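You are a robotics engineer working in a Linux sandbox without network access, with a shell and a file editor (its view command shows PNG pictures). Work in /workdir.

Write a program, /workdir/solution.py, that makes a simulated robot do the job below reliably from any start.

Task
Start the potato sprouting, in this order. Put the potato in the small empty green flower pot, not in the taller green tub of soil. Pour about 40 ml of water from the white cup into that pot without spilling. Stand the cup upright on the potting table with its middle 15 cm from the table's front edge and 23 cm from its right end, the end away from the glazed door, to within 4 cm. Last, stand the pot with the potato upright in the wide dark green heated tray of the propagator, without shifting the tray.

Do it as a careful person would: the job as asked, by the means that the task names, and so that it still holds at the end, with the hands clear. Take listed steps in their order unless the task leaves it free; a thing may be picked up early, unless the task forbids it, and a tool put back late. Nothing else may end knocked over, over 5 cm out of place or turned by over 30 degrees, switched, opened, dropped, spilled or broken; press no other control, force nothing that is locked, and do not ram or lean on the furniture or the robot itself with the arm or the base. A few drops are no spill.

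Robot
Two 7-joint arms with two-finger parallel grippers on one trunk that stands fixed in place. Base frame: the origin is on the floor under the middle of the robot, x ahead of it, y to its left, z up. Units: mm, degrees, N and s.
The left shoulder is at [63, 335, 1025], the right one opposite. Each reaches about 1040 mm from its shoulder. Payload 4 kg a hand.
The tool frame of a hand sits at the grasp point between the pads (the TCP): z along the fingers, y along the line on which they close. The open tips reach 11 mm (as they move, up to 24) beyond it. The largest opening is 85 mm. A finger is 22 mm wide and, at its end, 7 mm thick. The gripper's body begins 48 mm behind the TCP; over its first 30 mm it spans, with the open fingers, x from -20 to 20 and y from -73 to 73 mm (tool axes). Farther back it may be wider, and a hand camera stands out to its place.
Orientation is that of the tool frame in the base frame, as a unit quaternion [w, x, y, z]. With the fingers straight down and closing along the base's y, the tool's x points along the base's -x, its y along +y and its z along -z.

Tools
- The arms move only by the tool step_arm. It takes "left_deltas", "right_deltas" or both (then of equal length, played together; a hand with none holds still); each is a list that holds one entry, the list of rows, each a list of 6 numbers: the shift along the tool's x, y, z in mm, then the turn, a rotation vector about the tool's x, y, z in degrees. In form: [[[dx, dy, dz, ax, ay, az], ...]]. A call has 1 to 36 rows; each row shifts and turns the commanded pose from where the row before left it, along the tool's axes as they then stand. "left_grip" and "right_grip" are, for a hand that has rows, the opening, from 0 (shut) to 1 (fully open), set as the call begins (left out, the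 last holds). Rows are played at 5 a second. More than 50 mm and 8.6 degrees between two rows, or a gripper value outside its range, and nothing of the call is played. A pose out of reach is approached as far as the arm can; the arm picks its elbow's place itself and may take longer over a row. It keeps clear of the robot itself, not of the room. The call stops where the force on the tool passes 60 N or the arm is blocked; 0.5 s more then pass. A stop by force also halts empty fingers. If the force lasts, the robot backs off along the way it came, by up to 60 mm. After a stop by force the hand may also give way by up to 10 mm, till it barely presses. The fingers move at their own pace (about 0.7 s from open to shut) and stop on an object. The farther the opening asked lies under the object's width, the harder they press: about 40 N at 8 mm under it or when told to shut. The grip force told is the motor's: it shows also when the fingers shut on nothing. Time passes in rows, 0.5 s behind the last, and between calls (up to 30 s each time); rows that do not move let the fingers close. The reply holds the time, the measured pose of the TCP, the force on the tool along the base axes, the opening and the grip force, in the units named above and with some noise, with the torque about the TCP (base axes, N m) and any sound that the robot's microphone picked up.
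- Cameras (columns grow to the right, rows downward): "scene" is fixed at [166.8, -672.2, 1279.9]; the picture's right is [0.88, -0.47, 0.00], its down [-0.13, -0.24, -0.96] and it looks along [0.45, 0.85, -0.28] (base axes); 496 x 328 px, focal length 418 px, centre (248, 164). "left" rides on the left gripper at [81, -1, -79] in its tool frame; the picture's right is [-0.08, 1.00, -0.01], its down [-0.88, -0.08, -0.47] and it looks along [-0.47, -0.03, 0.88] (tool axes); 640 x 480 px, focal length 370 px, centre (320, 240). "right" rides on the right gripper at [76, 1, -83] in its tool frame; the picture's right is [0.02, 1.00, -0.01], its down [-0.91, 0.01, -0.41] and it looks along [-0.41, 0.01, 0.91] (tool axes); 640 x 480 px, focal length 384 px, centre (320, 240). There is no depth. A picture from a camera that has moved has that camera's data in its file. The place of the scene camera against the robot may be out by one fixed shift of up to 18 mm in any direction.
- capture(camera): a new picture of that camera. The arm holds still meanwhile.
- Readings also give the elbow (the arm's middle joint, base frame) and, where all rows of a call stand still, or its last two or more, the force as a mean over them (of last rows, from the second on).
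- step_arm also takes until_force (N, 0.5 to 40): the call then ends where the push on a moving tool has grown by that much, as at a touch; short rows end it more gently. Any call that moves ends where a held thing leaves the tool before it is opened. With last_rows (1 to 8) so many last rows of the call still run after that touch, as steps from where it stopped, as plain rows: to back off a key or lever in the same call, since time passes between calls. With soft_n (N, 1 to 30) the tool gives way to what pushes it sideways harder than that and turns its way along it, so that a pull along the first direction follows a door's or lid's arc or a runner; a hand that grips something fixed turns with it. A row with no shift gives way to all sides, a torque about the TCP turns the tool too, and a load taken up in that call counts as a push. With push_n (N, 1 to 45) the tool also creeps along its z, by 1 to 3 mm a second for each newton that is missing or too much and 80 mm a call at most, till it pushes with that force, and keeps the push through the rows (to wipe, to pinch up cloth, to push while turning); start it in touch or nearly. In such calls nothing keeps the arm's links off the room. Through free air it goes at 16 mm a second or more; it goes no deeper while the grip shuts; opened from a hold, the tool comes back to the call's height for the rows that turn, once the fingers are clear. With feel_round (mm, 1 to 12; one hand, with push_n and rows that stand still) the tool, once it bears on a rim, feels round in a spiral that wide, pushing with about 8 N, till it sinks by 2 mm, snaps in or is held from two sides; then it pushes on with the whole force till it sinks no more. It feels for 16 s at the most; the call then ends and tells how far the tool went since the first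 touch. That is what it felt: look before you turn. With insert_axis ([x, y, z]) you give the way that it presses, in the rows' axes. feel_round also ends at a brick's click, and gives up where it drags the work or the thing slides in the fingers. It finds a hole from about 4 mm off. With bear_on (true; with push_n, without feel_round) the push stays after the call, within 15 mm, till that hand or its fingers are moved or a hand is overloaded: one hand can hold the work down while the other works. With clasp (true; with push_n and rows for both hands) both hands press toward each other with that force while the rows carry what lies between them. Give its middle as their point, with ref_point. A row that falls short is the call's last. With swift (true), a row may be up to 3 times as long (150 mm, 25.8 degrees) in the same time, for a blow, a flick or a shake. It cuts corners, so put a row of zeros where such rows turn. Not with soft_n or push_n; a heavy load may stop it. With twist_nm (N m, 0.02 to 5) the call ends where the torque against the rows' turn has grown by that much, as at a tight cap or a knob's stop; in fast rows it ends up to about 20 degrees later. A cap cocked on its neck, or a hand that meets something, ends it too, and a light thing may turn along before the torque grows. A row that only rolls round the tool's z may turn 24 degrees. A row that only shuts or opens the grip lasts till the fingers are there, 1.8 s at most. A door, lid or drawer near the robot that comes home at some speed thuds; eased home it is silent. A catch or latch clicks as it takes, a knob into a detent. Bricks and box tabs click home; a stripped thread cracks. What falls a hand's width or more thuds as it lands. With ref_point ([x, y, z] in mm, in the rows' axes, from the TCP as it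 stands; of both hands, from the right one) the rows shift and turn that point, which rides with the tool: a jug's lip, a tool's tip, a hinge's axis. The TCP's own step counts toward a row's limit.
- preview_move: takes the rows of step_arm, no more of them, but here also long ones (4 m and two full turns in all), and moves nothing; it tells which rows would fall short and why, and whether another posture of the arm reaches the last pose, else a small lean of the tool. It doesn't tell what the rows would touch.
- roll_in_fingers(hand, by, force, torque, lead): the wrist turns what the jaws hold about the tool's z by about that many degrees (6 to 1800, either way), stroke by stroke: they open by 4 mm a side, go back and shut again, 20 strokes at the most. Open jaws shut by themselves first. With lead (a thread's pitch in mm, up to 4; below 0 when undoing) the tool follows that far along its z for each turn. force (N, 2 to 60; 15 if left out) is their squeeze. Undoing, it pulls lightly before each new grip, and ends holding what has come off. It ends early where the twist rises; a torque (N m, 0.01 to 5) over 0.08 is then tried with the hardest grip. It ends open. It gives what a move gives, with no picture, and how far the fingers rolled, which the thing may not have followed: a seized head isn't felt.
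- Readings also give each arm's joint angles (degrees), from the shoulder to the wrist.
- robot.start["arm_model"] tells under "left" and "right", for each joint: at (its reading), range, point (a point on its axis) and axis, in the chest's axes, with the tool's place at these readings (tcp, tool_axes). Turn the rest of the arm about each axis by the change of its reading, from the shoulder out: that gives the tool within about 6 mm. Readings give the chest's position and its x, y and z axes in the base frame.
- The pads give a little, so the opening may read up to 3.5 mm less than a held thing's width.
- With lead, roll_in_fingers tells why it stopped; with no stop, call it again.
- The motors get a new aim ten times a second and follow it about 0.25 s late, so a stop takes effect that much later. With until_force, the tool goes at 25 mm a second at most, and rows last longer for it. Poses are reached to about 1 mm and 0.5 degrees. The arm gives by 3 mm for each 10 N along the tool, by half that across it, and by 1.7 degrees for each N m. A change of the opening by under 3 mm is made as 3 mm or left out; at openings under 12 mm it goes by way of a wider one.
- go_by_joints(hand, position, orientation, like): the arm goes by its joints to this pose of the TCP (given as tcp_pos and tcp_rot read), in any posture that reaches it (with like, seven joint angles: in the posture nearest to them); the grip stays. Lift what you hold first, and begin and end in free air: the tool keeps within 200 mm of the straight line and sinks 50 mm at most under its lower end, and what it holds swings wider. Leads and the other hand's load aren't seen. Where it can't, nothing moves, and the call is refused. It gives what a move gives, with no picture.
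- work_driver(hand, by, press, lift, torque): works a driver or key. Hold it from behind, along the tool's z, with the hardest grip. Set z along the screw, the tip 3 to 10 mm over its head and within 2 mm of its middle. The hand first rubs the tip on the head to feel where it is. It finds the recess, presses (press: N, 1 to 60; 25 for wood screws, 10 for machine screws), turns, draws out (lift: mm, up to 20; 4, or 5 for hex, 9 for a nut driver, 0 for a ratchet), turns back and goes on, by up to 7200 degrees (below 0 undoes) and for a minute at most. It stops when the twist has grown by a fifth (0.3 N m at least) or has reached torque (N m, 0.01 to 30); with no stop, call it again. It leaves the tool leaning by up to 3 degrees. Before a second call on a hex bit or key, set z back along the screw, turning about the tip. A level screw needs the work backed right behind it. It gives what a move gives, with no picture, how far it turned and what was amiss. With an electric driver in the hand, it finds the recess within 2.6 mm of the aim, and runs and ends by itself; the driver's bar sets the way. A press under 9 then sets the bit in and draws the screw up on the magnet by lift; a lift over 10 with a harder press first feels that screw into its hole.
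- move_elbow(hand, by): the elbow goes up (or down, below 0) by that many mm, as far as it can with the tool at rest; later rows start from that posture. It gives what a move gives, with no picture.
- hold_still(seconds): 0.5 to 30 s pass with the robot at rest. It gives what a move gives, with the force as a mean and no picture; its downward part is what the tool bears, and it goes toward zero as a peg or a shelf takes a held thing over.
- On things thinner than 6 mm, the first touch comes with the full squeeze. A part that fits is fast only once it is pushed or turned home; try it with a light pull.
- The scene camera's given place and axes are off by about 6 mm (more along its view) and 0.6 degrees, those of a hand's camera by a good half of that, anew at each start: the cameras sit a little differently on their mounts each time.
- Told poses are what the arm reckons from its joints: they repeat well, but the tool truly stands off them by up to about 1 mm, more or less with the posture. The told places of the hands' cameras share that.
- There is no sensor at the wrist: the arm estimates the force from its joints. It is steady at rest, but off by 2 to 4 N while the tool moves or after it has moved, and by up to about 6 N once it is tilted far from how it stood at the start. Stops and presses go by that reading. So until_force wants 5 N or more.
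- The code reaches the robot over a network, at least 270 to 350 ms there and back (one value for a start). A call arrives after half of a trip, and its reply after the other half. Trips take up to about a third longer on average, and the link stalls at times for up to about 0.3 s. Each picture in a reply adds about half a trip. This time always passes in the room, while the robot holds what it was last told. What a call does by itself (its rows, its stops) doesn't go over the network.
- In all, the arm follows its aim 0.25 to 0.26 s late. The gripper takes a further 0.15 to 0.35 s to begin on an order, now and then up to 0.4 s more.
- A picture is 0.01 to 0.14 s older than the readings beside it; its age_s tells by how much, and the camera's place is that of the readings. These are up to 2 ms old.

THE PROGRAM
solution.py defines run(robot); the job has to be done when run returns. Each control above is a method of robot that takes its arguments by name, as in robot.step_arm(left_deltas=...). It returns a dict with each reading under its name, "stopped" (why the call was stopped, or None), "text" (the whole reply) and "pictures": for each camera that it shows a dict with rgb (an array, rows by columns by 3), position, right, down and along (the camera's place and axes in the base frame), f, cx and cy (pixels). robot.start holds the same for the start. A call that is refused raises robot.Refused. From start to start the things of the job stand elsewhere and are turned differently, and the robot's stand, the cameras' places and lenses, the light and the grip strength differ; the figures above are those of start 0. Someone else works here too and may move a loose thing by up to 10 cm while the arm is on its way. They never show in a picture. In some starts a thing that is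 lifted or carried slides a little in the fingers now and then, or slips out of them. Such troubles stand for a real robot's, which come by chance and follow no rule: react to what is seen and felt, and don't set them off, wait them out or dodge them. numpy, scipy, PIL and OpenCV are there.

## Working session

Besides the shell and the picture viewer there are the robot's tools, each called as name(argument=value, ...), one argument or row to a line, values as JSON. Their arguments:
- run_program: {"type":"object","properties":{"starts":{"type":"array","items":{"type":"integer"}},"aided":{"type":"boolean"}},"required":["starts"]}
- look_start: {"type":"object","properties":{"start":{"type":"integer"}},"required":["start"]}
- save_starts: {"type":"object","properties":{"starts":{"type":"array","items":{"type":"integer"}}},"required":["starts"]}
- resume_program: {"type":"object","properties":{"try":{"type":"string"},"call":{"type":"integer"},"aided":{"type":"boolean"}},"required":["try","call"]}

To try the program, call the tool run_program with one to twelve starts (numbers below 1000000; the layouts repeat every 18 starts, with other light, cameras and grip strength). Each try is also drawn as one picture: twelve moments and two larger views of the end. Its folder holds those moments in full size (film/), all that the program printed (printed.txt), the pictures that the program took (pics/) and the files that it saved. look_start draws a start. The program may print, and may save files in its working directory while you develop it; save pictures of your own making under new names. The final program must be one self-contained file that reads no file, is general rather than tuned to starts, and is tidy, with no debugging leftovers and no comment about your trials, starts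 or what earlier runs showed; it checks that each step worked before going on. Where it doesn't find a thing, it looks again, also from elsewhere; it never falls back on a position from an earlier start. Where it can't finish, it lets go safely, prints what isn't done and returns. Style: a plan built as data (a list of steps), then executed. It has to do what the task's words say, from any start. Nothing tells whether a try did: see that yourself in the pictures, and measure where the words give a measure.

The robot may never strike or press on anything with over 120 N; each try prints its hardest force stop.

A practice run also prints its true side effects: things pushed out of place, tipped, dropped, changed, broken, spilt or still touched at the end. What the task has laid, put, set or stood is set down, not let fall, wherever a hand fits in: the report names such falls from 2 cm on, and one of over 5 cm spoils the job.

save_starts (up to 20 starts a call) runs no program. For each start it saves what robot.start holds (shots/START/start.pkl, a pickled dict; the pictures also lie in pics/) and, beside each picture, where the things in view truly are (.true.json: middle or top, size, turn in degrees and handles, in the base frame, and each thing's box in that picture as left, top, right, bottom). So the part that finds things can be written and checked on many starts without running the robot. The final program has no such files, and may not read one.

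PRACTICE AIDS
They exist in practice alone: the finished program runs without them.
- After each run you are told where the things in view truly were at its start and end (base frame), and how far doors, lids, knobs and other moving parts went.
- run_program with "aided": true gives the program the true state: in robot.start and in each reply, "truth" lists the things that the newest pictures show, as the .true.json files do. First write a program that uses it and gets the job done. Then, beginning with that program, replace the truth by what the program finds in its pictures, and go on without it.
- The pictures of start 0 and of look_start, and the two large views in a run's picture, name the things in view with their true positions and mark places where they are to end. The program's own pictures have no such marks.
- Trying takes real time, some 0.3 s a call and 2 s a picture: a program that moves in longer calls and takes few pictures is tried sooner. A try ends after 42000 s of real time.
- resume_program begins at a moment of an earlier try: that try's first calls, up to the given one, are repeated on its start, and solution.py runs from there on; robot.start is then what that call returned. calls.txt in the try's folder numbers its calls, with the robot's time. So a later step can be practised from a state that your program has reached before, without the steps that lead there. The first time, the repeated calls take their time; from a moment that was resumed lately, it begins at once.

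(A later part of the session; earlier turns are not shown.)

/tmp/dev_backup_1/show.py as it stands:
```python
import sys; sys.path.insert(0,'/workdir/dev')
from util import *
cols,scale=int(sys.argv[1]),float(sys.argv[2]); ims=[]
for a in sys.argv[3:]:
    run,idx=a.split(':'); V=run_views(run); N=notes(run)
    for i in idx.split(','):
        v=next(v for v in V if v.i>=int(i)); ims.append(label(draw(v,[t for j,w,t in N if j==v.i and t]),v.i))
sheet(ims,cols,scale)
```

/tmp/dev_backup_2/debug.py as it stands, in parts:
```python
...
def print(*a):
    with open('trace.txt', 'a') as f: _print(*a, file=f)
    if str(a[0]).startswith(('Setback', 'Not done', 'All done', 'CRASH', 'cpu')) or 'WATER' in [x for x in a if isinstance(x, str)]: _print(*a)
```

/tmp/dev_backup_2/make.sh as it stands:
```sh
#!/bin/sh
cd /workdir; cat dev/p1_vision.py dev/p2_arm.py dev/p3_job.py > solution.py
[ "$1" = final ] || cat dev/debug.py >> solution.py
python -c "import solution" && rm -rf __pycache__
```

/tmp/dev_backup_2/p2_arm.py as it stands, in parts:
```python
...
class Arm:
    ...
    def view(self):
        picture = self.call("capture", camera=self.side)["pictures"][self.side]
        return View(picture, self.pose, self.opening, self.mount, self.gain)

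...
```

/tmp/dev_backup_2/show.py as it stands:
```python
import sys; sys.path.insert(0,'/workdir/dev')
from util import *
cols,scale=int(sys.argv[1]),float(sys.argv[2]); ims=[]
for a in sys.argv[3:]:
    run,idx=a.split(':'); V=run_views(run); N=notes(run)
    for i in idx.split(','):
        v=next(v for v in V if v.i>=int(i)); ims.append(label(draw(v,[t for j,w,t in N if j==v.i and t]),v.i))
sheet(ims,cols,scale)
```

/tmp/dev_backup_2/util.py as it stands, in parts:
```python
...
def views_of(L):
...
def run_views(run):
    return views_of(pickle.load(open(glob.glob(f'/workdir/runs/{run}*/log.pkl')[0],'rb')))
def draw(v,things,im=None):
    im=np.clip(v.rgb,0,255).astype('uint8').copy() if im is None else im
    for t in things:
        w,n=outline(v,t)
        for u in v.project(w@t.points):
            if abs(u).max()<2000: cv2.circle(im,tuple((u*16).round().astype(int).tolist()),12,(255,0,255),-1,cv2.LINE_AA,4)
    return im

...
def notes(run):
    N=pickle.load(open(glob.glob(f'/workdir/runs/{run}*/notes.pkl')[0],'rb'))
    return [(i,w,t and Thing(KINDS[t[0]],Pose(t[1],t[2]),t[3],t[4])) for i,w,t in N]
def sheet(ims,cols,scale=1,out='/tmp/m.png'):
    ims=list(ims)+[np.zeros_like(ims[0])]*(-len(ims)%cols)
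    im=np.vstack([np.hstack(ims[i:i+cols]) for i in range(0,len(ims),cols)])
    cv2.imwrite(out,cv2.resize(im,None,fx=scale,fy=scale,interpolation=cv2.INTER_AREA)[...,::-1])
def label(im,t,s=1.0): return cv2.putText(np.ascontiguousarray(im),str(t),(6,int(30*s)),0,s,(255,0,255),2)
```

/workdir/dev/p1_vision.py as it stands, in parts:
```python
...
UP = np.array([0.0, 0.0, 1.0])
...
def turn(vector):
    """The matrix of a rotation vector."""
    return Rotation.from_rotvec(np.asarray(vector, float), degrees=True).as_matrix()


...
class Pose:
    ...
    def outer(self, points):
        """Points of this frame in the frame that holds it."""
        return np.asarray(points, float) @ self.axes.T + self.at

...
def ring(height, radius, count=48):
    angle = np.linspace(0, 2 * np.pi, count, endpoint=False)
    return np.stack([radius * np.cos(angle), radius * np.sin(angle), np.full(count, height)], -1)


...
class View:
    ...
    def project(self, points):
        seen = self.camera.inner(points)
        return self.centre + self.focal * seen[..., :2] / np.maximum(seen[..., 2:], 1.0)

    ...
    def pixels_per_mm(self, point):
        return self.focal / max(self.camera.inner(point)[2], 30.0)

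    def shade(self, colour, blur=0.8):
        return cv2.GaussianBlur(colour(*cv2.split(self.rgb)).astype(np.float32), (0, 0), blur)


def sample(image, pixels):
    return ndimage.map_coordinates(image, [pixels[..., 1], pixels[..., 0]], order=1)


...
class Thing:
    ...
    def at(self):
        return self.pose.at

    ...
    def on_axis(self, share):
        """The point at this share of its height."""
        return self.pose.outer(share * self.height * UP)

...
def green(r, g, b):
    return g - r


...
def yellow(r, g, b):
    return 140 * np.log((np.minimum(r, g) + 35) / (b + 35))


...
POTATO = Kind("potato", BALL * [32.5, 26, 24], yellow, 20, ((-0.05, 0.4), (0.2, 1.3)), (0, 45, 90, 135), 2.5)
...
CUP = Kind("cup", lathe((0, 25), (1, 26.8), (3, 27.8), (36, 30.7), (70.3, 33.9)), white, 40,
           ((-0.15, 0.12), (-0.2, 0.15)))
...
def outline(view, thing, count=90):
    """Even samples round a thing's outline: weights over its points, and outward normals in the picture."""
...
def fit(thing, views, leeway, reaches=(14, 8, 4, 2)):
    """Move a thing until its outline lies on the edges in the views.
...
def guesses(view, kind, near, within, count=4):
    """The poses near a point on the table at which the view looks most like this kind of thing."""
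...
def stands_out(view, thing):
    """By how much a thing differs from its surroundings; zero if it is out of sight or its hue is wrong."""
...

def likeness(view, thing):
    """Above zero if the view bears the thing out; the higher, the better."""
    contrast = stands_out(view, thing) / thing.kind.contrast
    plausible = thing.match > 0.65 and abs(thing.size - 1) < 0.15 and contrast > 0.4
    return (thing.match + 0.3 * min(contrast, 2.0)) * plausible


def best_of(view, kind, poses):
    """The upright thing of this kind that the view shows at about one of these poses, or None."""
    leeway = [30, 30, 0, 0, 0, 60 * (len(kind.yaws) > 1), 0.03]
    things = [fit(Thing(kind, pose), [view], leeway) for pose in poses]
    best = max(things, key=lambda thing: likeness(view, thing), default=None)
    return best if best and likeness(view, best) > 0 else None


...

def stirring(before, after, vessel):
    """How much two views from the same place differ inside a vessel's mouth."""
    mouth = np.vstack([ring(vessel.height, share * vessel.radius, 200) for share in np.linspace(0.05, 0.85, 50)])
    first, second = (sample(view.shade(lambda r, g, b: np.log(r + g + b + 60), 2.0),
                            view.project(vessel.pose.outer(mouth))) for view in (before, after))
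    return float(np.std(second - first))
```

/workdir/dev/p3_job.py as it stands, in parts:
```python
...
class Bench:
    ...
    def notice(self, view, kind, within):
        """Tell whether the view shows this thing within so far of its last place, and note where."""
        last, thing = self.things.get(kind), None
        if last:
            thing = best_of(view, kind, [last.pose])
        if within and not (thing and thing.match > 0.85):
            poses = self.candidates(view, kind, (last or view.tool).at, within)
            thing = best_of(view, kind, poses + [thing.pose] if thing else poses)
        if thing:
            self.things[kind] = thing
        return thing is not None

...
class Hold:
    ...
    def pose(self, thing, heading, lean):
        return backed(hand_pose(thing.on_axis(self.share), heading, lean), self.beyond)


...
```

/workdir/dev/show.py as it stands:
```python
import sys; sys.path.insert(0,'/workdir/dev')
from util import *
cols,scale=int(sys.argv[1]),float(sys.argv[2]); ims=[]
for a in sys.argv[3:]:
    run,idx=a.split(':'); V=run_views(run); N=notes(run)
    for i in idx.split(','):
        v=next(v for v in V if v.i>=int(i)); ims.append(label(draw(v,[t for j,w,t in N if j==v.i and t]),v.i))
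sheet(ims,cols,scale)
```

```bash
cd /workdir; python - <<'E'
import re,glob
for f in sorted(glob.glob('runs/03[457]*/trace.txt')):
    step='';out=[]
    for l in open(f):
        if '==' in l: step=l.split()[-1]
        m=re.match(r'#(\d+) t\d+ see (\w+) \((\[.*\]), ([\d.]+), ([\d.]+), (-?\d+)',l)
        if m and (float(m[5])<.78 or int(m[6])<{'pot':16,'potato':11,'cup':18}[m[2]]) and step!='steady': out.append(f'{m[1]} {step} {m[2]} {m[5]} {m[6]}')
        if 'None' in l and 'potato' not in l: out.append(step+' '+l.strip())
    print(f[5:16],out)
E
python dev/show.py 3 0.5 035_start13:29,32 035_start10:29,32 037_start7:29,32
```

```text
034_start5/ []
034_start8/ []
034_start9/ ['survey #4 t13 see pot None']
035_start10 ['37 put_in_pot potato 0.69 14']
035_start11 []
035_start12 ['44 take potato 0.75 16', '57 put_in_pot potato 0.74 31']
035_start13 ['29 put_in_pot pot 0.77 41']
035_start14 ['37 put_in_pot potato 0.69 16']
035_start15 ['37 put_in_pot potato 0.73 18']
035_start16 ['steady #61 t107 see pot None']
035_start17 ['37 put_in_pot potato 0.74 24']
037_start1/ ['51 put_in_pot potato 0.71 26']
037_start11 []
037_start13 []
037_start14 ['put_in_pot #107 t158 see cup None']
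037_start3/ []
037_start7/ []
```

View /tmp/m.png

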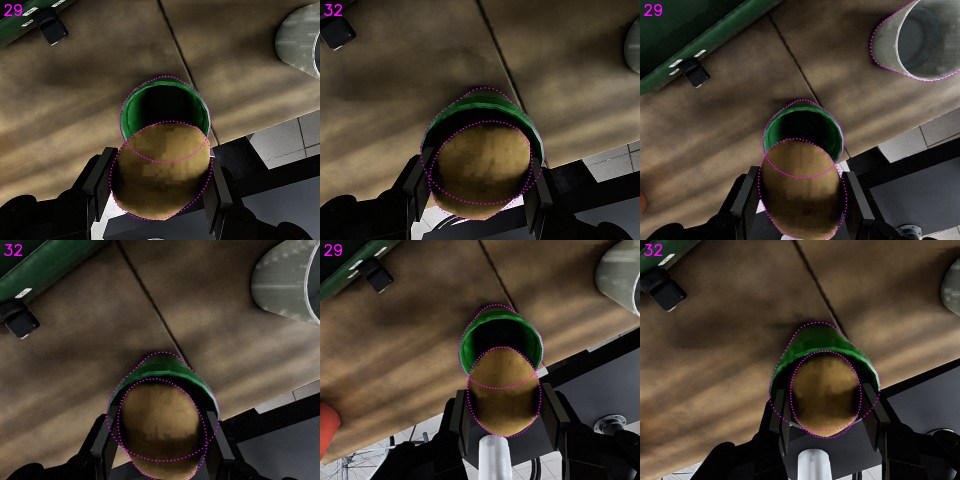

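```bash
cd /workdir; python - <<'E'
def rep(a,b):
    global s
    assert a in s,a; s=s.replace(a,b)
s=open('dev/p1_vision.py').read()
rep("    return g - r\n","    return 145 * np.log((g + 80) / (r + 80))\n")
rep('''def likeness(view, thing):
    """Above zero if the view bears the thing out; the higher, the better."""
    contrast = stands_out(view, thing) / thing.kind.contrast
    plausible = thing.match > 0.65 and abs(thing.size - 1) < 0.15 and contrast > 0.4
''','''def likeness(view, thing, lenient=False):
    """Above zero if the view bears the thing out; the higher, the better."""
    least_match, least_contrast = (0.55, 0.25) if lenient else (0.65, 0.4)
    contrast = stands_out(view, thing) / thing.kind.contrast
    plausible = thing.match > least_match and contrast > least_contrast and abs(thing.size - 1) < 0.15
''')
rep('def best_of(view, kind, poses):','def best_of(view, kind, poses, lenient=False):')
rep('''key=lambda thing: likeness(view, thing), default=None)
    return best if best and likeness(view, best) > 0 else None''','''key=lambda thing: likeness(view, thing, lenient), default=None)
    return best if best and likeness(view, best, lenient) > 0 else None''')
open('dev/p1_vision.py','w').write(s)
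s=open('dev/p3_job.py').read()
rep("thing = best_of(view, kind, [last.pose])","thing = best_of(view, kind, [last.pose], lenient=not within)")
open('dev/p3_job.py','w').write(s)
E
sh dev/make.sh
```

```text
(no output)
```

run_program(
  starts=[18,19,20,21,22,24,25,15],
  aided=true,
)

```text
start 18: the program ran to its end; ended at 289 s after 158 calls; force stops 0; side effects: none; picture: runs/038_start18/film.png
truly, at the start (base frame, mm): potato middle [539.0, 281.0, 926.0], turned -36.0 degrees; nursery pot middle [499.0, 46.0, 938.0], turned 30.0 degrees; degreaser cup middle [511.0, -105.0, 938.0], turned 27.0 degrees; potting table top top [512.0, 32.0, 902.0], turned -89.0 degrees; propagator tray top [752.0, 35.0, 906.0], turned -89.0 degrees; grow light switch middle [710.0, -95.0, 1245.0], turned to -14.0 degrees (shut -14.0, open 14.0); propagator heat dial middle [629.0, 134.0, 928.0], turned to 0.0 degrees (shut 0.0, open 180.0); clay pot middle [539.0, 417.0, 956.0], turned -77.0 degrees
truly, at the end (base frame, mm): nursery pot middle [749.0, 34.0, 942.0], turned 19.0 degrees; degreaser cup middle [576.0, -236.0, 938.0], turned 5.0 degrees; potting table top top [512.0, 32.0, 902.0], turned -89.0 degrees; propagator tray top [752.0, 35.0, 906.0], turned -89.0 degrees; clay pot middle [539.0, 417.0, 956.0], turned -77.0 degrees; grow light switch middle [710.0, -95.0, 1245.0], turned to -14.0 degrees (shut -14.0, open 14.0); tub of potting soil middle [769.0, 422.0, 962.0], turned -55.0 degrees; propagator heat dial middle [629.0, 134.0, 928.0], turned to 0.0 degrees (shut 0.0, open 180.0); garden rag middle [756.0, -340.0, 904.0], its own corners [[666.0, -300.0, 903.0], [667.0, -301.0, 905.0], [844.0, -302.0, 905.0], [845.0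, -300.0, 903.0]], 57% lying open
truly, parts that move: grow light switch turns from -14 (shut) to 14 (open) degrees: -14 at the start, -14 to -14 on the way, -14 at the end; propagator heat dial turns from 0 (shut) to 180 (open) degrees: 0 at the start, 0 to 0 on the way, 0 at the end; key safe door turns from 0 (shut) to 110 (open) degrees: 0 at the start, 0 to 0 on the way, 0 at the end; third code wheel turns from 0 (shut) to 240 (open) degrees: 0 at the start, 0 to 0 on the way, 0 at the end; second code wheel turns from 0 (shut) to 240 (open) degrees: 0 at the start, 0 to 0 on the way, 0 at the end; first code wheel turns from 0 (shut) to 240 (open) degrees: 0 at the start, 0 to 0 on the way, 0 at the end
cpu 9 #158 t289 water [67.6, 25.8] z [900.4]

start 19: the program ran to its end; ended at 299 s after 157 calls; force stops 0; side effects: none; picture: runs/038_start19/film.png
truly, at the start (base frame, mm): potato middle [514.0, 216.0, 924.0], turned 77.0 degrees; nursery pot middle [460.0, 93.0, 936.0], turned 21.0 degrees; degreaser cup middle [505.0, -65.0, 936.0], turned -55.0 degrees; potting table top top [474.0, 53.0, 900.0], turned -86.0 degrees; propagator tray top [713.0, 68.0, 904.0], turned -86.0 degrees; grow light switch middle [678.0, -65.0, 1243.0], turned to -14.0 degrees (shut -14.0, open 14.0); propagator heat dial middle [585.0, 160.0, 926.0], turned to 0.0 degrees (shut 0.0, open 180.0); clay pot middle [489.0, 442.0, 954.0], turned -75.0 degrees; heated propagator middle [723.0, 68.0, 1078.0], turned -86.0 degrees
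truly, at the end (base frame, mm): potato middle [709.0, 68.0, 936.0], turned 145.0 degrees; nursery pot middle [711.0, 66.0, 940.0], turned 5.0 degrees; degreaser cup middle [551.0, -214.0, 936.0], turned -85.0 degrees; potting table top top [474.0, 53.0, 900.0], turned -86.0 degrees; propagator tray top [713.0, 68.0, 904.0], turned -86.0 degrees; clay pot middle [489.0, 442.0, 954.0], turned -75.0 degrees; key safe door middle [779.0, 449.0, 1303.0], turned to 0.0 degrees (shut 0.0, open 110.0); tub of potting soil middle [705.0, 446.0, 961.0], turned -60.0 degrees; grow light switch middle [678.0, -65.0, 1243.0], turned to -14.0 degrees (shut -14.0, open 14.0); propagator heat dial middle [585.0, 160.0, 926.0], turned to 0.0 degrees (shut 0.0, open 180.0); garden rag middle [737.0, -307.0, 902.0], its own corners [[644.0, -271.0, 901.0], [645.0, -272.0, 903.0], [822.0, -264.0, 903.0], [823.0, -262.0, 901.0]], 57% lying open; heated propagator middle [723.0, 68.0, 1078.0], turned -86.0 degrees
truly, parts that move: grow light switch turns from -14 (shut) to 14 (open) degrees: -14 at the start, -14 to -14 on the way, -14 at the end; propagator heat dial turns from 0 (shut) to 180 (open) degrees: 0 at the start, 0 to 0 on the way, 0 at the end; key safe door turns from 0 (shut) to 110 (open) degrees: 0 at the start, 0 to 0 on the way, 0 at the end
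cpu 9 #157 t299 water [63.3, 25.9] z [902.0]

start 20: the program ran to its end; ended at 341 s after 182 calls; force stops 0; side effects: none; picture: runs/038_start20/film.png
truly, at the start (base frame, mm): potato middle [487.0, 165.0, 917.0], turned -169.0 degrees; nursery pot middle [477.0, 78.0, 929.0], turned -88.0 degrees; degreaser cup middle [499.0, -80.0, 928.0], turned 32.0 degrees; potting table top top [478.0, 48.0, 893.0], turned -88.0 degrees; propagator tray top [718.0, 54.0, 897.0], turned -88.0 degrees; grow light switch middle [678.0, -77.0, 1235.0], turned to -14.0 degrees (shut -14.0, open 14.0); propagator heat dial middle [593.0, 151.0, 919.0], turned to 0.0 degrees (shut 0.0, open 180.0); clay pot middle [508.0, 436.0, 947.0], turned -47.0 degrees
truly, at the end (base frame, mm): nursery pot middle [716.0, 54.0, 933.0], turned -93.0 degrees; degreaser cup middle [541.0, -221.0, 928.0], turned 3.0 degrees; potting table top top [478.0, 48.0, 893.0], turned -88.0 degrees; propagator tray top [718.0, 54.0, 897.0], turned -88.0 degrees; clay pot middle [508.0, 436.0, 947.0], turned -47.0 degrees; key safe door middle [797.0, 433.0, 1296.0], turned to 0.0 degrees (shut 0.0, open 110.0); tub of potting soil middle [719.0, 431.0, 953.0], turned -29.0 degrees; grow light switch middle [678.0, -77.0, 1235.0], turned to -14.0 degrees (shut -14.0, open 14.0); propagator heat dial middle [593.0, 151.0, 919.0], turned to 0.0 degrees (shut 0.0, open 180.0); garden rag middle [728.0, -321.0, 895.0], its own corners [[637.0, -282.0, 894.0], [637.0, -283.0, 896.0], [815.0, -282.0, 896.0], [816.0, -280.0, 894.0]], 57% lying open; chervil drawer middle [836.0, -640.0, 1238.0], slid to 0.0 (shut 0.0, open 115.0); cress drawer middle [836.0, -640.0,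 1166.0], slid to 0.0 (shut 0.0, open 115.0); poppy drawer middle [836.0, -640.0, 1310.0], slid to 0.0 (shut 0.0, open 115.0)
truly, parts that move: grow light switch turns from -14 (shut) to 14 (open) degrees: -14 at the start, -14 to -14 on the way, -14 at the end; propagator heat dial turns from 0 (shut) to 180 (open) degrees: 0 at the start, 0 to 0 on the way, 0 at the end; chervil drawer slides from 0 (shut) to 115 (open) mm: 0 at the start, 0 to 0 on the way, 0 at the end; cress drawer slides from 0 (shut) to 115 (open) mm: 0 at the start, 0 to 0 on the way, 0 at the end; poppy drawer slides from 0 (shut) to 115 (open) mm: 0 at the start, 0 to 0 on the way, 0 at the end; key safe door turns from 0 (shut) to 110 (open) degrees: 0 at the start, 0 to 0 on the way, 0 at the end
Setback: the potato slipped out of the fingers.
cpu 11 #182 t341 water [71.4, 33.8] z [891.5]

start 21: the program ran to its end; ended at 297 s after 158 calls; force stops 0; side effects: none; picture: runs/038_start21/film.png
truly, at the start (base frame, mm): potato middle [594.0, 257.0, 923.0], turned 26.0 degrees; nursery pot middle [528.0, 70.0, 936.0], turned -92.0 degrees; degreaser cup middle [523.0, -89.0, 935.0], turned -160.0 degrees; potting table top top [527.0, 40.0, 900.0], turned -92.0 degrees; propagator tray top [767.0, 33.0, 904.0], turned -92.0 degrees; grow light switch middle [720.0, -96.0, 1242.0], turned to -14.0 degrees (shut -14.0, open 14.0); clay pot middle [569.0, 412.0, 954.0], turned -117.0 degrees
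truly, at the end (base frame, mm): potato middle [762.0, 30.0, 935.0], turned -66.0 degrees; nursery pot middle [763.0, 30.0, 940.0], turned -106.0 degrees; degreaser cup middle [578.0, -233.0, 935.0], turned -175.0 degrees; potting table top top [527.0, 40.0, 900.0], turned -92.0 degrees; propagator tray top [767.0, 33.0, 904.0], turned -92.0 degrees; clay pot middle [569.0, 412.0, 954.0], turned -117.0 degrees; grow light switch middle [720.0, -96.0, 1242.0], turned to -14.0 degrees (shut -14.0, open 14.0); key safe door middle [868.0, 406.0, 1303.0], turned to 0.0 degrees (shut 0.0, open 110.0); garden rag middle [755.0, -343.0, 901.0], its own corners [[667.0, -299.0, 901.0], [667.0, -300.0, 902.0], [845.0, -308.0, 902.0], [846.0, -307.0, 901.0]], 57% lying open; tub of potting soil middle [811.0, 410.0, 960.0], turned -149.0 degrees; propagator heat dial middle [648.0, 136.0, 926.0], turned to 0.0 degrees (shut 0.0, open 180.0)
truly, parts that move: grow light switch turns from -14 (shut) to 14 (open) degrees: -14 at the start, -14 to -14 on the way, -14 at the end; propagator heat dial turns from 0 (shut) to 180 (open) degrees: 0 at the start, 0 to 0 on the way, 0 at the end; key safe door turns from 0 (shut) to 110 (open) degrees: 0 at the start, 0 to 0 on the way, 0 at the end
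cpu 9 #158 t297 water [65.3, 25.4] z [898.4]

start 22: the program ran to its end; ended at 123 s after 54 calls; force stops 0; side effects: none; picture: runs/038_start22/film.png
truly, at the start (base frame, mm): potato middle [514.0, 247.0, 928.0], turned -114.0 degrees; nursery pot middle [506.0, 30.0, 940.0], turned 141.0 degrees; degreaser cup middle [515.0, -138.0, 940.0], turned -93.0 degrees; potting table top top [521.0, -18.0, 904.0], turned -93.0 degrees; propagator tray top [761.0, -31.0, 908.0], turned -93.0 degrees; grow light switch middle [710.0, -159.0, 1247.0], turned to -14.0 degrees (shut -14.0, open 14.0); clay pot middle [577.0, 353.0, 958.0], turned -125.0 degrees; propagator heat dial middle [645.0, 75.0, 930.0], turned to 0.0 degrees (shut 0.0, open 180.0)
truly, at the end (base frame, mm): potato middle [514.0, 247.0, 928.0], turned -114.0 degrees; nursery pot middle [506.0, 30.0, 940.0], turned 141.0 degrees; degreaser cup middle [515.0, -138.0, 940.0], turned -93.0 degrees; potting table top top [521.0, -18.0, 904.0], turned -93.0 degrees; propagator tray top [761.0, -31.0, 908.0], turned -93.0 degrees; clay pot middle [577.0, 353.0, 958.0], turned -125.0 degrees; grow light switch middle [710.0, -159.0, 1247.0], turned to -14.0 degrees (shut -14.0, open 14.0); key safe door middle [871.0, 340.0, 1307.0], turned to 0.0 degrees (shut 0.0, open 110.0); garden rag middle [740.0, -406.0, 906.0], its own corners [[653.0, -360.0, 905.0], [653.0, -361.0, 907.0], [830.0, -374.0, 907.0], [831.0, -372.0, 905.0]], 57% lying open; tub of potting soil middle [798.0, 350.0, 964.0], turned -111.0 degrees
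truly, parts that move: grow light switch turns from -14 (shut) to 14 (open) degrees: -14 at the start, -14 to -14 on the way, -14 at the end; propagator heat dial turns from 0 (shut) to 180 (open) degrees: 0 at the start, 0 to 0 on the way, 0 at the end; key safe door turns from 0 (shut) to 110 (open) degrees: 0 at the start, 0 to 0 on the way, 0 at the end
Not done: find the things on the table; put the potato in the pot; bring the cup to the pot; steady the pot; pour the water into the pot; let go of the pot; stand the cup at its place; stand the pot in the tray
cpu 39 #54 t123 water [] z [903.2, 903.2, 903.2, 903.2, 903.2]

start 24: the program ran to its end; ended at 293 s after 157 calls; force stops 0; side effects: none; picture: runs/038_start24/film.png
truly, at the start (base frame, mm): potato middle [462.0, 211.0, 914.0], turned 121.0 degrees; nursery pot middle [495.0, 40.0, 926.0], turned -94.0 degrees; degreaser cup middle [475.0, -100.0, 926.0], turned -7.0 degrees; potting table top top [494.0, 10.0, 890.0], turned -94.0 degrees; propagator tray top [733.0, -5.0, 894.0], turned -94.0 degrees; grow light switch middle [682.0, -132.0, 1233.0], turned to -14.0 degrees (shut -14.0, open 14.0); clay pot middle [538.0, 395.0, 944.0], turned -108.0 degrees; propagator heat dial middle [618.0, 103.0, 916.0], turned to 0.0 degrees (shut 0.0, open 180.0)
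truly, at the end (base frame, mm): nursery pot middle [729.0, -3.0, 930.0], turned -142.0 degrees; degreaser cup middle [536.0, -263.0, 926.0], turned -37.0 degrees; potting table top top [494.0, 10.0, 890.0], turned -94.0 degrees; propagator tray top [733.0, -5.0, 894.0], turned -94.0 degrees; clay pot middle [538.0, 395.0, 944.0], turned -108.0 degrees; grow light switch middle [682.0, -132.0, 1233.0], turned to -14.0 degrees (shut -14.0, open 14.0); key safe door middle [845.0, 366.0, 1293.0], turned to 0.0 degrees (shut 0.0, open 110.0); garden rag middle [709.0, -379.0, 892.0], its own corners [[622.0, -333.0, 891.0], [623.0, -334.0, 893.0], [800.0, -348.0, 893.0], [801.0, -346.0, 891.0]], 57% lying open; tub of potting soil middle [770.0, 368.0, 950.0], turned -142.0 degrees
truly, parts that move: grow light switch turns from -14 (shut) to 14 (open) degrees: -14 at the start, -14 to -14 on the way, -14 at the end; propagator heat dial turns from 0 (shut) to 180 (open) degrees: 0 at the start, 0 to 0 on the way, 0 at the end; key safe door turns from 0 (shut) to 110 (open) degrees: 0 at the start, 0 to 0 on the way, 0 at the end
cpu 9 #157 t293 water [58.7, 18.9] z [889.1]

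start 25: the program ran to its end; ended at 315 s after 172 calls; force stops 0; side effects: none; picture: runs/038_start25/film.png
truly, at the start (base frame, mm): potato middle [443.0, 206.0, 924.0], turned -25.0 degrees; nursery pot middle [449.0, 77.0, 937.0], turned -94.0 degrees; degreaser cup middle [425.0, -69.0, 936.0], turned 129.0 degrees; potting table top top [446.0, 47.0, 901.0], turned -94.0 degrees; propagator tray top [686.0, 29.0, 905.0], turned -94.0 degrees; grow light switch middle [632.0, -97.0, 1243.0], turned to -14.0 degrees (shut -14.0, open 14.0); propagator heat dial middle [572.0, 138.0, 927.0], turned to 0.0 degrees (shut 0.0, open 180.0); heated propagator middle [696.0, 28.0, 1078.0], turned -94.0 degrees; clay pot middle [494.0, 421.0, 955.0], turned -81.0 degrees
truly, at the end (base frame, mm): nursery pot middle [684.0, 32.0, 941.0], turned -106.0 degrees; degreaser cup middle [480.0, -224.0, 936.0], turned 84.0 degrees; potting table top top [446.0, 47.0, 901.0], turned -94.0 degrees; propagator tray top [686.0, 29.0, 905.0], turned -94.0 degrees; clay pot middle [494.0, 421.0, 955.0], turned -81.0 degrees; grow light switch middle [632.0, -97.0, 1243.0], turned to -14.0 degrees (shut -14.0, open 14.0); tub of potting soil middle [726.0, 408.0, 961.0], turned -89.0 degrees; chervil drawer middle [731.0, -674.0, 1246.0], slid to 0.0 (shut 0.0, open 115.0); garden rag middle [657.0, -345.0, 902.0], its own corners [[570.0, -297.0, 902.0], [571.0, -298.0, 903.0], [747.0, -315.0, 903.0], [748.0, -313.0, 902.0]], 57% lying open; cress drawer middle [731.0, -674.0, 1174.0], slid to 0.0 (shut 0.0, open 115.0); poppy drawer middle [731.0, -674.0, 1318.0], slid to 0.0 (shut 0.0, open 115.0); heated propagator plug middle [831.0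, -283.0, 1081.0], turned -94.0 degrees; propagator heat dial middle [572.0, 138.0, 927.0], turned to 0.0 degrees (shut 0.0, open 180.0)
truly, parts that move: grow light switch turns from -14 (shut) to 14 (open) degrees: -14 at the start, -14 to -14 on the way, -14 at the end; propagator heat dial turns from 0 (shut) to 180 (open) degrees: 0 at the start, 0 to 0 on the way, 0 at the end; chervil drawer slides from 0 (shut) to 115 (open) mm: 0 at the start, 0 to 0 on the way, 0 at the end; cress drawer slides from 0 (shut) to 115 (open) mm: 0 at the start, 0 to 0 on the way, 0 at the end; poppy drawer slides from 0 (shut) to 115 (open) mm: 0 at the start, 0 to 0 on the way, 0 at the end; leek drawer slides from 0 (shut) to 115 (open) mm: 0 at the start, 0 to 0 on the way, 0 at the end
Setback: the potato is not in front of the fingers.
cpu 10 #172 t315 water [71.3, 34.3] z [898.6]

start 15: the program ran to its end; ended at 322 s after 159 calls; force stops 0; side effects: none; picture: runs/038_start15/film.png
truly, at the start (base frame, mm): potato middle [510.0, 255.0, 926.0], turned 11.0 degrees; nursery pot middle [463.0, 93.0, 938.0], turned 133.0 degrees; degreaser cup middle [496.0, -62.0, 937.0], turned 90.0 degrees; potting table top top [480.0, 51.0, 902.0], turned -88.0 degrees; propagator tray top [720.0, 58.0, 906.0], turned -88.0 degrees; grow light switch middle [680.0, -73.0, 1244.0], turned to -14.0 degrees (shut -14.0, open 14.0); clay pot middle [513.0, 428.0, 956.0], turned -120.0 degrees; propagator heat dial middle [595.0, 154.0, 928.0], turned to 0.0 degrees (shut 0.0, open 180.0); heated propagator middle [730.0, 58.0, 1080.0], turned -88.0 degrees; tub of potting soil middle [719.0, 435.0, 962.0], turned -128.0 degrees
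truly, at the end (base frame, mm): potato middle [717.0, 56.0, 937.0], turned -74.0 degrees; nursery pot middle [718.0, 56.0, 942.0], turned 112.0 degrees; degreaser cup middle [548.0, -216.0, 937.0], turned 60.0 degrees; potting table top top [480.0, 51.0, 902.0], turned -88.0 degrees; propagator tray top [720.0, 58.0, 906.0], turned -88.0 degrees; clay pot middle [513.0, 428.0, 956.0], turned -120.0 degrees; key safe door middle [798.0, 437.0, 1305.0], turned to 0.0 degrees (shut 0.0, open 110.0); tub of potting soil middle [719.0, 435.0, 962.0], turned -128.0 degrees; grow light switch middle [680.0, -73.0, 1244.0], turned to -14.0 degrees (shut -14.0, open 14.0); propagator heat dial middle [595.0, 154.0, 928.0], turned to 0.0 degrees (shut 0.0, open 180.0); garden rag middle [731.0, -317.0, 904.0], its own corners [[640.0, -278.0, 903.0], [640.0, -279.0, 905.0], [818.0, -277.0, 905.0], [819.0, -276.0, 903.0]], 57% lying open
truly, parts that move: grow light switch turns from -14 (shut) to 14 (open) degrees: -14 at the start, -14 to -14 on the way, -14 at the end; propagator heat dial turns from 0 (shut) to 180 (open) degrees: 0 at the start, 0 to 0 on the way, 0 at the end; key safe door turns from 0 (shut) to 110 (open) degrees: 0 at the start, 0 to 0 on the way, 0 at the end
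cpu 10 #159 t322 water [60.9, 23.9] z [900.7]
```

```bash
cd /workdir; python dev/fall.py 038; cat > dev/calm.py <<'E'
import sys; sys.path.insert(0,'/workdir/dev')
from util import *
for run in sorted(sum([glob.glob(f'/workdir/runs/{a}*') for a in sys.argv[1:]],[])):
    L=pickle.load(open(run+'/log.pkl','rb')); V={v.i:v for v in views_of(L)}; run=run.split('/')[-1]
    rate=lambda j:round(L[j][1]['real']/max(L[j][1]['clock']-next(L[k][1]['clock'] for k in range(j-1,-1,-1) if 'clock' in L[k][1]),.1))
    for i,w,t in notes(run):
        if w!='settle' or t.kind is CUP: continue
        I=[i]
        while L[I[0]-1][0]=='hold_still' and L[I[0]-1][1]['args']['seconds']>2: I.insert(0,I[0]-2)
        print(run[4:],i,'real',[rate(j-1) for j in I[1:]],'then',[rate(j) for j in range(i+1,min(i+5,len(L))) if L[j][0]=='step_arm'],'stir',[round(1000*stirring(V[a],V[b],t)) for a,b in zip(I,I[1:])])
E
python dev/calm.py 038
```

```text
038_start15 (32, array([ 1., -1., 73.]), 25, 21.3, array([-30.,  -0.]), 52.4) (33, array([-1.,  0., 31.]), 45) 42.0
038_start18 (32, array([ 0.,  0., 73.]), 22, 23.5, array([-30.,  15.]), 47.2) (33, array([ 3.,  0., 32.]), 39) 41.0
038_start19 (32, array([ 0.,  0., 74.]), 21, 24.6, array([-30.,  -5.]), 51.5) (33, array([-2.,  1., 32.]), 37) 42.0
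038_start20 (57, array([ 0.,  0., 72.]), 29, 20.4, array([-30.,   0.]), 51.1) (58, array([-1.,  2., 31.]), 41) 41.0
038_start21 (32, array([ 1., -1., 71.]), 25, 21.4, array([-30.,   0.]), 52.4) (33, array([-2.,  1., 33.]), 44) 38.0
038_start22 None None None
038_start24 (32, array([ 3.,  2., 73.]), 30, 22.0, array([-30.,   0.]), 50.8) (33, array([-1.,  2., 32.]), 39) 41.0
038_start25 (46, array([ 0.,  1., 72.]), 40, 20.2, array([-30.,  -5.]), 50.4) (47, array([-1., -1., 30.]), 45) 42.0
start15 90 real [13, 16, 13, 12, 11, 10, 12] then [12, 14, 2] stir [81, 44, 36, 34, 56, 40, 50]
start15 154 real [1, 2, 1, 2, 2, 1, 2] then [2, 1] stir [92, 53, 47, 26, 47, 21, 23]
start18 89 real [16, 18, 5, 2, 2, 2, 2] then [1, 2, 1] stir [50, 43, 67, 25, 15, 13, 17]
start18 153 real [2, 2, 2, 2, 2, 2, 2] then [2, 1] stir [46, 12, 11, 45, 14, 32, 32]
start19 88 real [15, 17, 14, 13, 11, 10, 11] then [9, 2, 2] stir [79, 141, 107, 89, 70, 62, 69]
start19 152 real [1, 2, 2, 1, 2, 2, 1] then [1, 1] stir [14, 9, 12, 24, 21, 10, 14]
start20 113 real [2, 2, 2, 2, 2, 2, 2] then [2, 2, 2] stir [20, 18, 17, 12, 14, 18, 17]
start20 177 real [2, 2, 2, 2, 2, 2, 2] then [2, 1] stir [21, 19, 12, 21, 20, 102, 19]
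start21 89 real [4, 2, 2, 2, 2, 2, 2] then [2, 2, 1] stir [85, 40, 76, 21, 26, 14, 21]
start21 153 real [2, 2, 2, 2, 2, 2, 2] then [2, 2] stir [29, 23, 24, 20, 18, 33, 26]
start24 88 real [2, 2, 2, 2, 2, 2, 2] then [2, 2, 1] stir [25, 15, 25, 13, 21, 15, 12]
start24 152 real [2, 2, 2, 2, 2, 2, 2] then [2, 1] stir [145, 16, 13, 18, 20, 31, 32]
start25 103 real [15, 18, 14, 13, 5, 2, 2] then [2, 2, 2] stir [70, 61, 69, 51, 100, 14, 13]
start25 167 real [2, 2, 2, 2, 2, 2, 2] then [2, 1] stir [72, 14, 22, 12, 64, 64, 11]
```

```bash
cd /workdir; grep -A9 "== survey" runs/038_start22/trace.txt | head -12 | cut -c1-130; cat > /tmp/d.py <<'E'
import sys; sys.path.insert(0,'/workdir/dev')
from util import *
ims=[]
for run,a in (('038_start15',84),('038_start19',84),('038_start24',138),('038_start20',173),('038_start20',105)):
    V={v.i:v for v in run_views(run)}; t=next(t for i,w,t in notes(run) if w=='settle' and i>a)
    c=V[a].project(t.on_axis(1)).astype(int); c[1]=min(c[1],330); cut=lambda im:im[c[1]-150:c[1]+150,c[0]-165:c[0]+165]
    A,B=cut(V[a].rgb),cut(V[a+2].rgb); g=lambda im:(255*(np.clip(im,0,255)/255)**.6).astype('uint8')
    ims.append(np.vstack([label(g(A),f'{run[-2:]}:{a}'),g(B),np.clip(128+6*cv2.GaussianBlur(B-A,(0,0),1),0,255).astype('uint8')]))
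sheet(ims,5,0.9)
E
python /tmp/d.py
```

```text
#10 t19 == survey
#11 t22 at left [480.0, 200.0, 1203.0] [18.0, 37.0] J [12, 0, -25, 89, 31, 71, -60] E 1446
#13 t26 at left [480.0, -50.0, 1203.0] [18.0, 37.0] J [45, 30, -33, 53, 53, 98, -83] E 1391
#15 t31 at left [440.0, -160.0, 1203.0] [-25.0, 37.0] J [37, 27, -47, 62, 49, 76, -55] E 1403
#17 t36 at left [400.0, 60.0, 1203.0] [0.0, 37.0] J [20, 0, -40, 89, 33, 73, -64] E 1446
    pot [505.1, 29.8, 903.2] 0 1.003 1.0
    cup [512.4, -138.3, 903.2] 0 1.024 1.0
    tray [757.9, -32.8, 903.2] -3 0.997 0.95
    clay pot [575.5, 350.2, 903.2] 0 1.002 1.0
    tub [795.0, 347.7, 903.2] 0 1.001 1.0
#18 t36 == survey
#19 t41 at left [480.0, 200.0, 1203.0] [18.0, 37.0] J [9, 0, -28, 89, 31, 71, -60] E 1446
```

View /tmp/m.png

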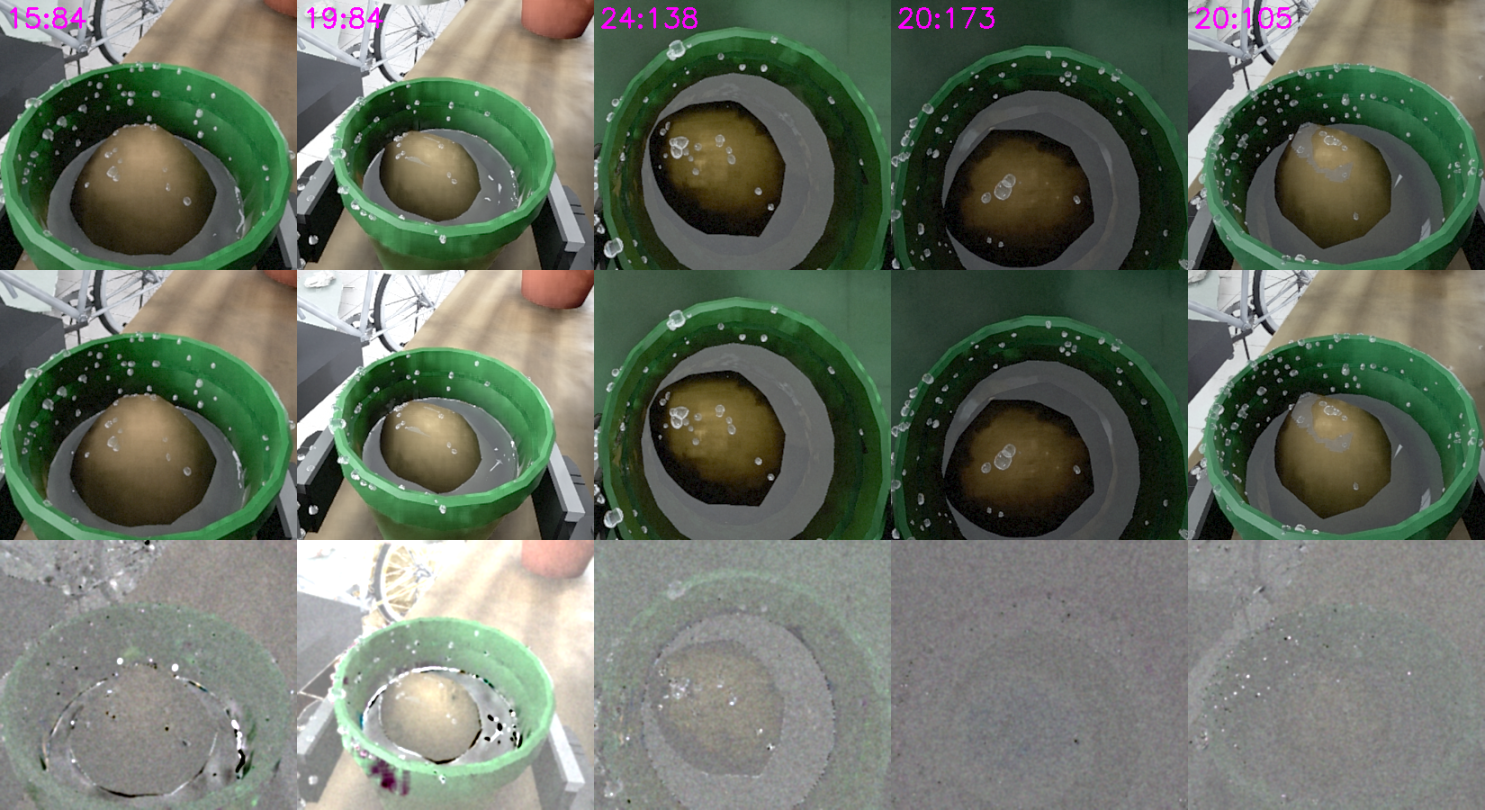

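```bash
cd /workdir; python - <<'E'
s=open('dev/p1_vision.py').read()
s=s[:s.index('def stirring(')]+'''def stirring(before, after, vessel):
    """The share of a vessel's mouth in which two views from one place differ by more than their exposure."""
    mouth = np.zeros(after.free.shape, np.uint8)
    rim = after.project(vessel.pose.outer(ring(vessel.height, 0.9 * vessel.radius)))
    cv2.fillConvexPoly(mouth, rim.round().astype(np.int32), 1)
    first, second = (view.shade(lambda r, g, b: (r + g + b) / 3, 1.5)[mouth > 0] for view in (before, after))
    return float((np.abs(second - np.polynomial.Polynomial.fit(first, second, 2)(first)) > 5).mean())
'''
open('dev/p1_vision.py','w').write(s)
E
python dev/calm.py 038
cat > /tmp/e.py <<'E'
import sys; sys.path.insert(0,'/workdir/dev')
from util import *
V=[v for v in run_views('038_start22') if v.i in (12,14,16,18,6)]; ims=[]
for v in V:
    G=guesses(v,POTATO,np.array([585,130,903.2]),360); T=[fit(Thing(POTATO,p),[v],[30,30,0,0,0,60,.03]) for p in G+[Pose(np.array([514,247,903.2]),turn(66*UP))]]
    print(v.i,v.rgb.mean((0,1)),[(np.round(t.at[:2]).tolist(),round(t.match,2),round(stands_out(v,t))) for t in T]); ims.append(draw(v,T))
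    t=T[-1]; w,n=outline(v,t); px=v.project(w@t.points); st=n*max(2,3.75*v.pixels_per_mm(t.at)); I,O=(np.array([sample(p,px+k*st) for p in cv2.split(v.rgb)]) for k in(-1,1)); print('  ',np.median(I,1),np.median(O,1),np.median(-np.diff(np.log(I+2),axis=0),axis=1),np.quantile(yellow(*I)-yellow(*O),[.1,.25,.5]))
sheet([ims[1],ims[4]],2)
E
python /tmp/e.py
```

```text
start15 90 real [13, 16, 13, 12, 11, 10, 12] then [12, 14, 2] stir [110, 62, 48, 42, 49, 68, 77]
start15 154 real [1, 2, 1, 2, 2, 1, 2] then [2, 1] stir [2, 2, 9, 2, 1, 0, 3]
start18 89 real [16, 18, 5, 2, 2, 2, 2] then [1, 2, 1] stir [42, 59, 145, 5, 6, 3, 4]
start18 153 real [2, 2, 2, 2, 2, 2, 2] then [2, 1] stir [0, 0, 1, 0, 0, 1, 0]
start19 88 real [15, 17, 14, 13, 11, 10, 11] then [9, 2, 2] stir [197, 202, 150, 147, 112, 92, 110]
start19 152 real [1, 2, 2, 1, 2, 2, 1] then [1, 1] stir [1, 2, 1, 9, 1, 1, 1]
start20 113 real [2, 2, 2, 2, 2, 2, 2] then [2, 2, 2] stir [21, 9, 18, 2, 1, 4, 2]
start20 177 real [2, 2, 2, 2, 2, 2, 2] then [2, 1] stir [9, 0, 0, 0, 0, 0, 0]
start21 89 real [4, 2, 2, 2, 2, 2, 2] then [2, 2, 1] stir [202, 96, 138, 8, 16, 4, 5]
start21 153 real [2, 2, 2, 2, 2, 2, 2] then [2, 2] stir [13, 5, 14, 1, 4, 3, 2]
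start24 88 real [2, 2, 2, 2, 2, 2, 2] then [2, 2, 1] stir [15, 11, 16, 2, 2, 2, 1]
start24 152 real [2, 2, 2, 2, 2, 2, 2] then [2, 1] stir [3, 0, 1, 9, 0, 0, 0]
start25 103 real [15, 18, 14, 13, 5, 2, 2] then [2, 2, 2] stir [141, 56, 59, 43, 146, 9, 7]
start25 167 real [2, 2, 2, 2, 2, 2, 2] then [2, 1] stir [2, 1, 9, 0, 0, 0, 0]
6 [78.63 74.28 60.49] [([470.0, 99.0], 0.29, 0), ([726.0, 196.0], 0.45, 3), ([456.0, -132.0], 0.44, 0), ([462.0, -40.0], 0.29, -1), ([513.0, 246.0], 0.56, 0)]
   [14.59 13.69 12.4 ] [12.13 11.91 10.78] [0.25 0.34] [-2.96 -0.43  3.71]
12 [96.57 91.62 83.12] [([600.0, 436.0], 0.37, 0), ([879.0, 168.0], 0.42, 2), ([770.0, 419.0], 0.31, 2), ([463.0, 83.0], 0.25, 0), ([512.0, 245.0], 0.86, 5)]
   [122.48  98.4   63.62] [84.14 67.01 44.82] [0.25 0.46] [2.09 5.02 7.02]
14 [83.93 77.74 63.99] [([635.0, 452.0], 0.51, 0), ([831.0, 182.0], 0.35, -1), ([457.0, -9.0], 0.33, 0), ([460.0, 90.0], 0.27, -1), ([511.0, 242.0], 0.86, 5)]
   [106.54  79.54  52.67] [70.   53.92 34.11] [0.26 0.42] [3.72 4.98 6.85]
16 [77.55 74.66 59.08] [([504.0, 42.0], 0.67, 0), ([455.0, -40.0], 0.3, 0), ([730.0, 203.0], 0.33, 2), ([517.0, 130.0], 0.2, 1), ([514.0, 247.0], 0.0, 0)]
   [0. 0. 0.] [0. 0. 0.] [0. 0.] [0. 0. 0.]
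18 [91.28 84.73 72.31] [([745.0, 402.0], 0.37, -1), ([602.0, 468.0], 0.42, 0), ([456.0, 58.0], 0.36, 0), ([450.0, 3.0], 0.44, -1), ([511.0, 245.0], 0.97, 7)]
   [127.33  99.38  65.24] [86.82 68.57 47.04] [0.25 0.42] [2.6  6.18 8.06]
```

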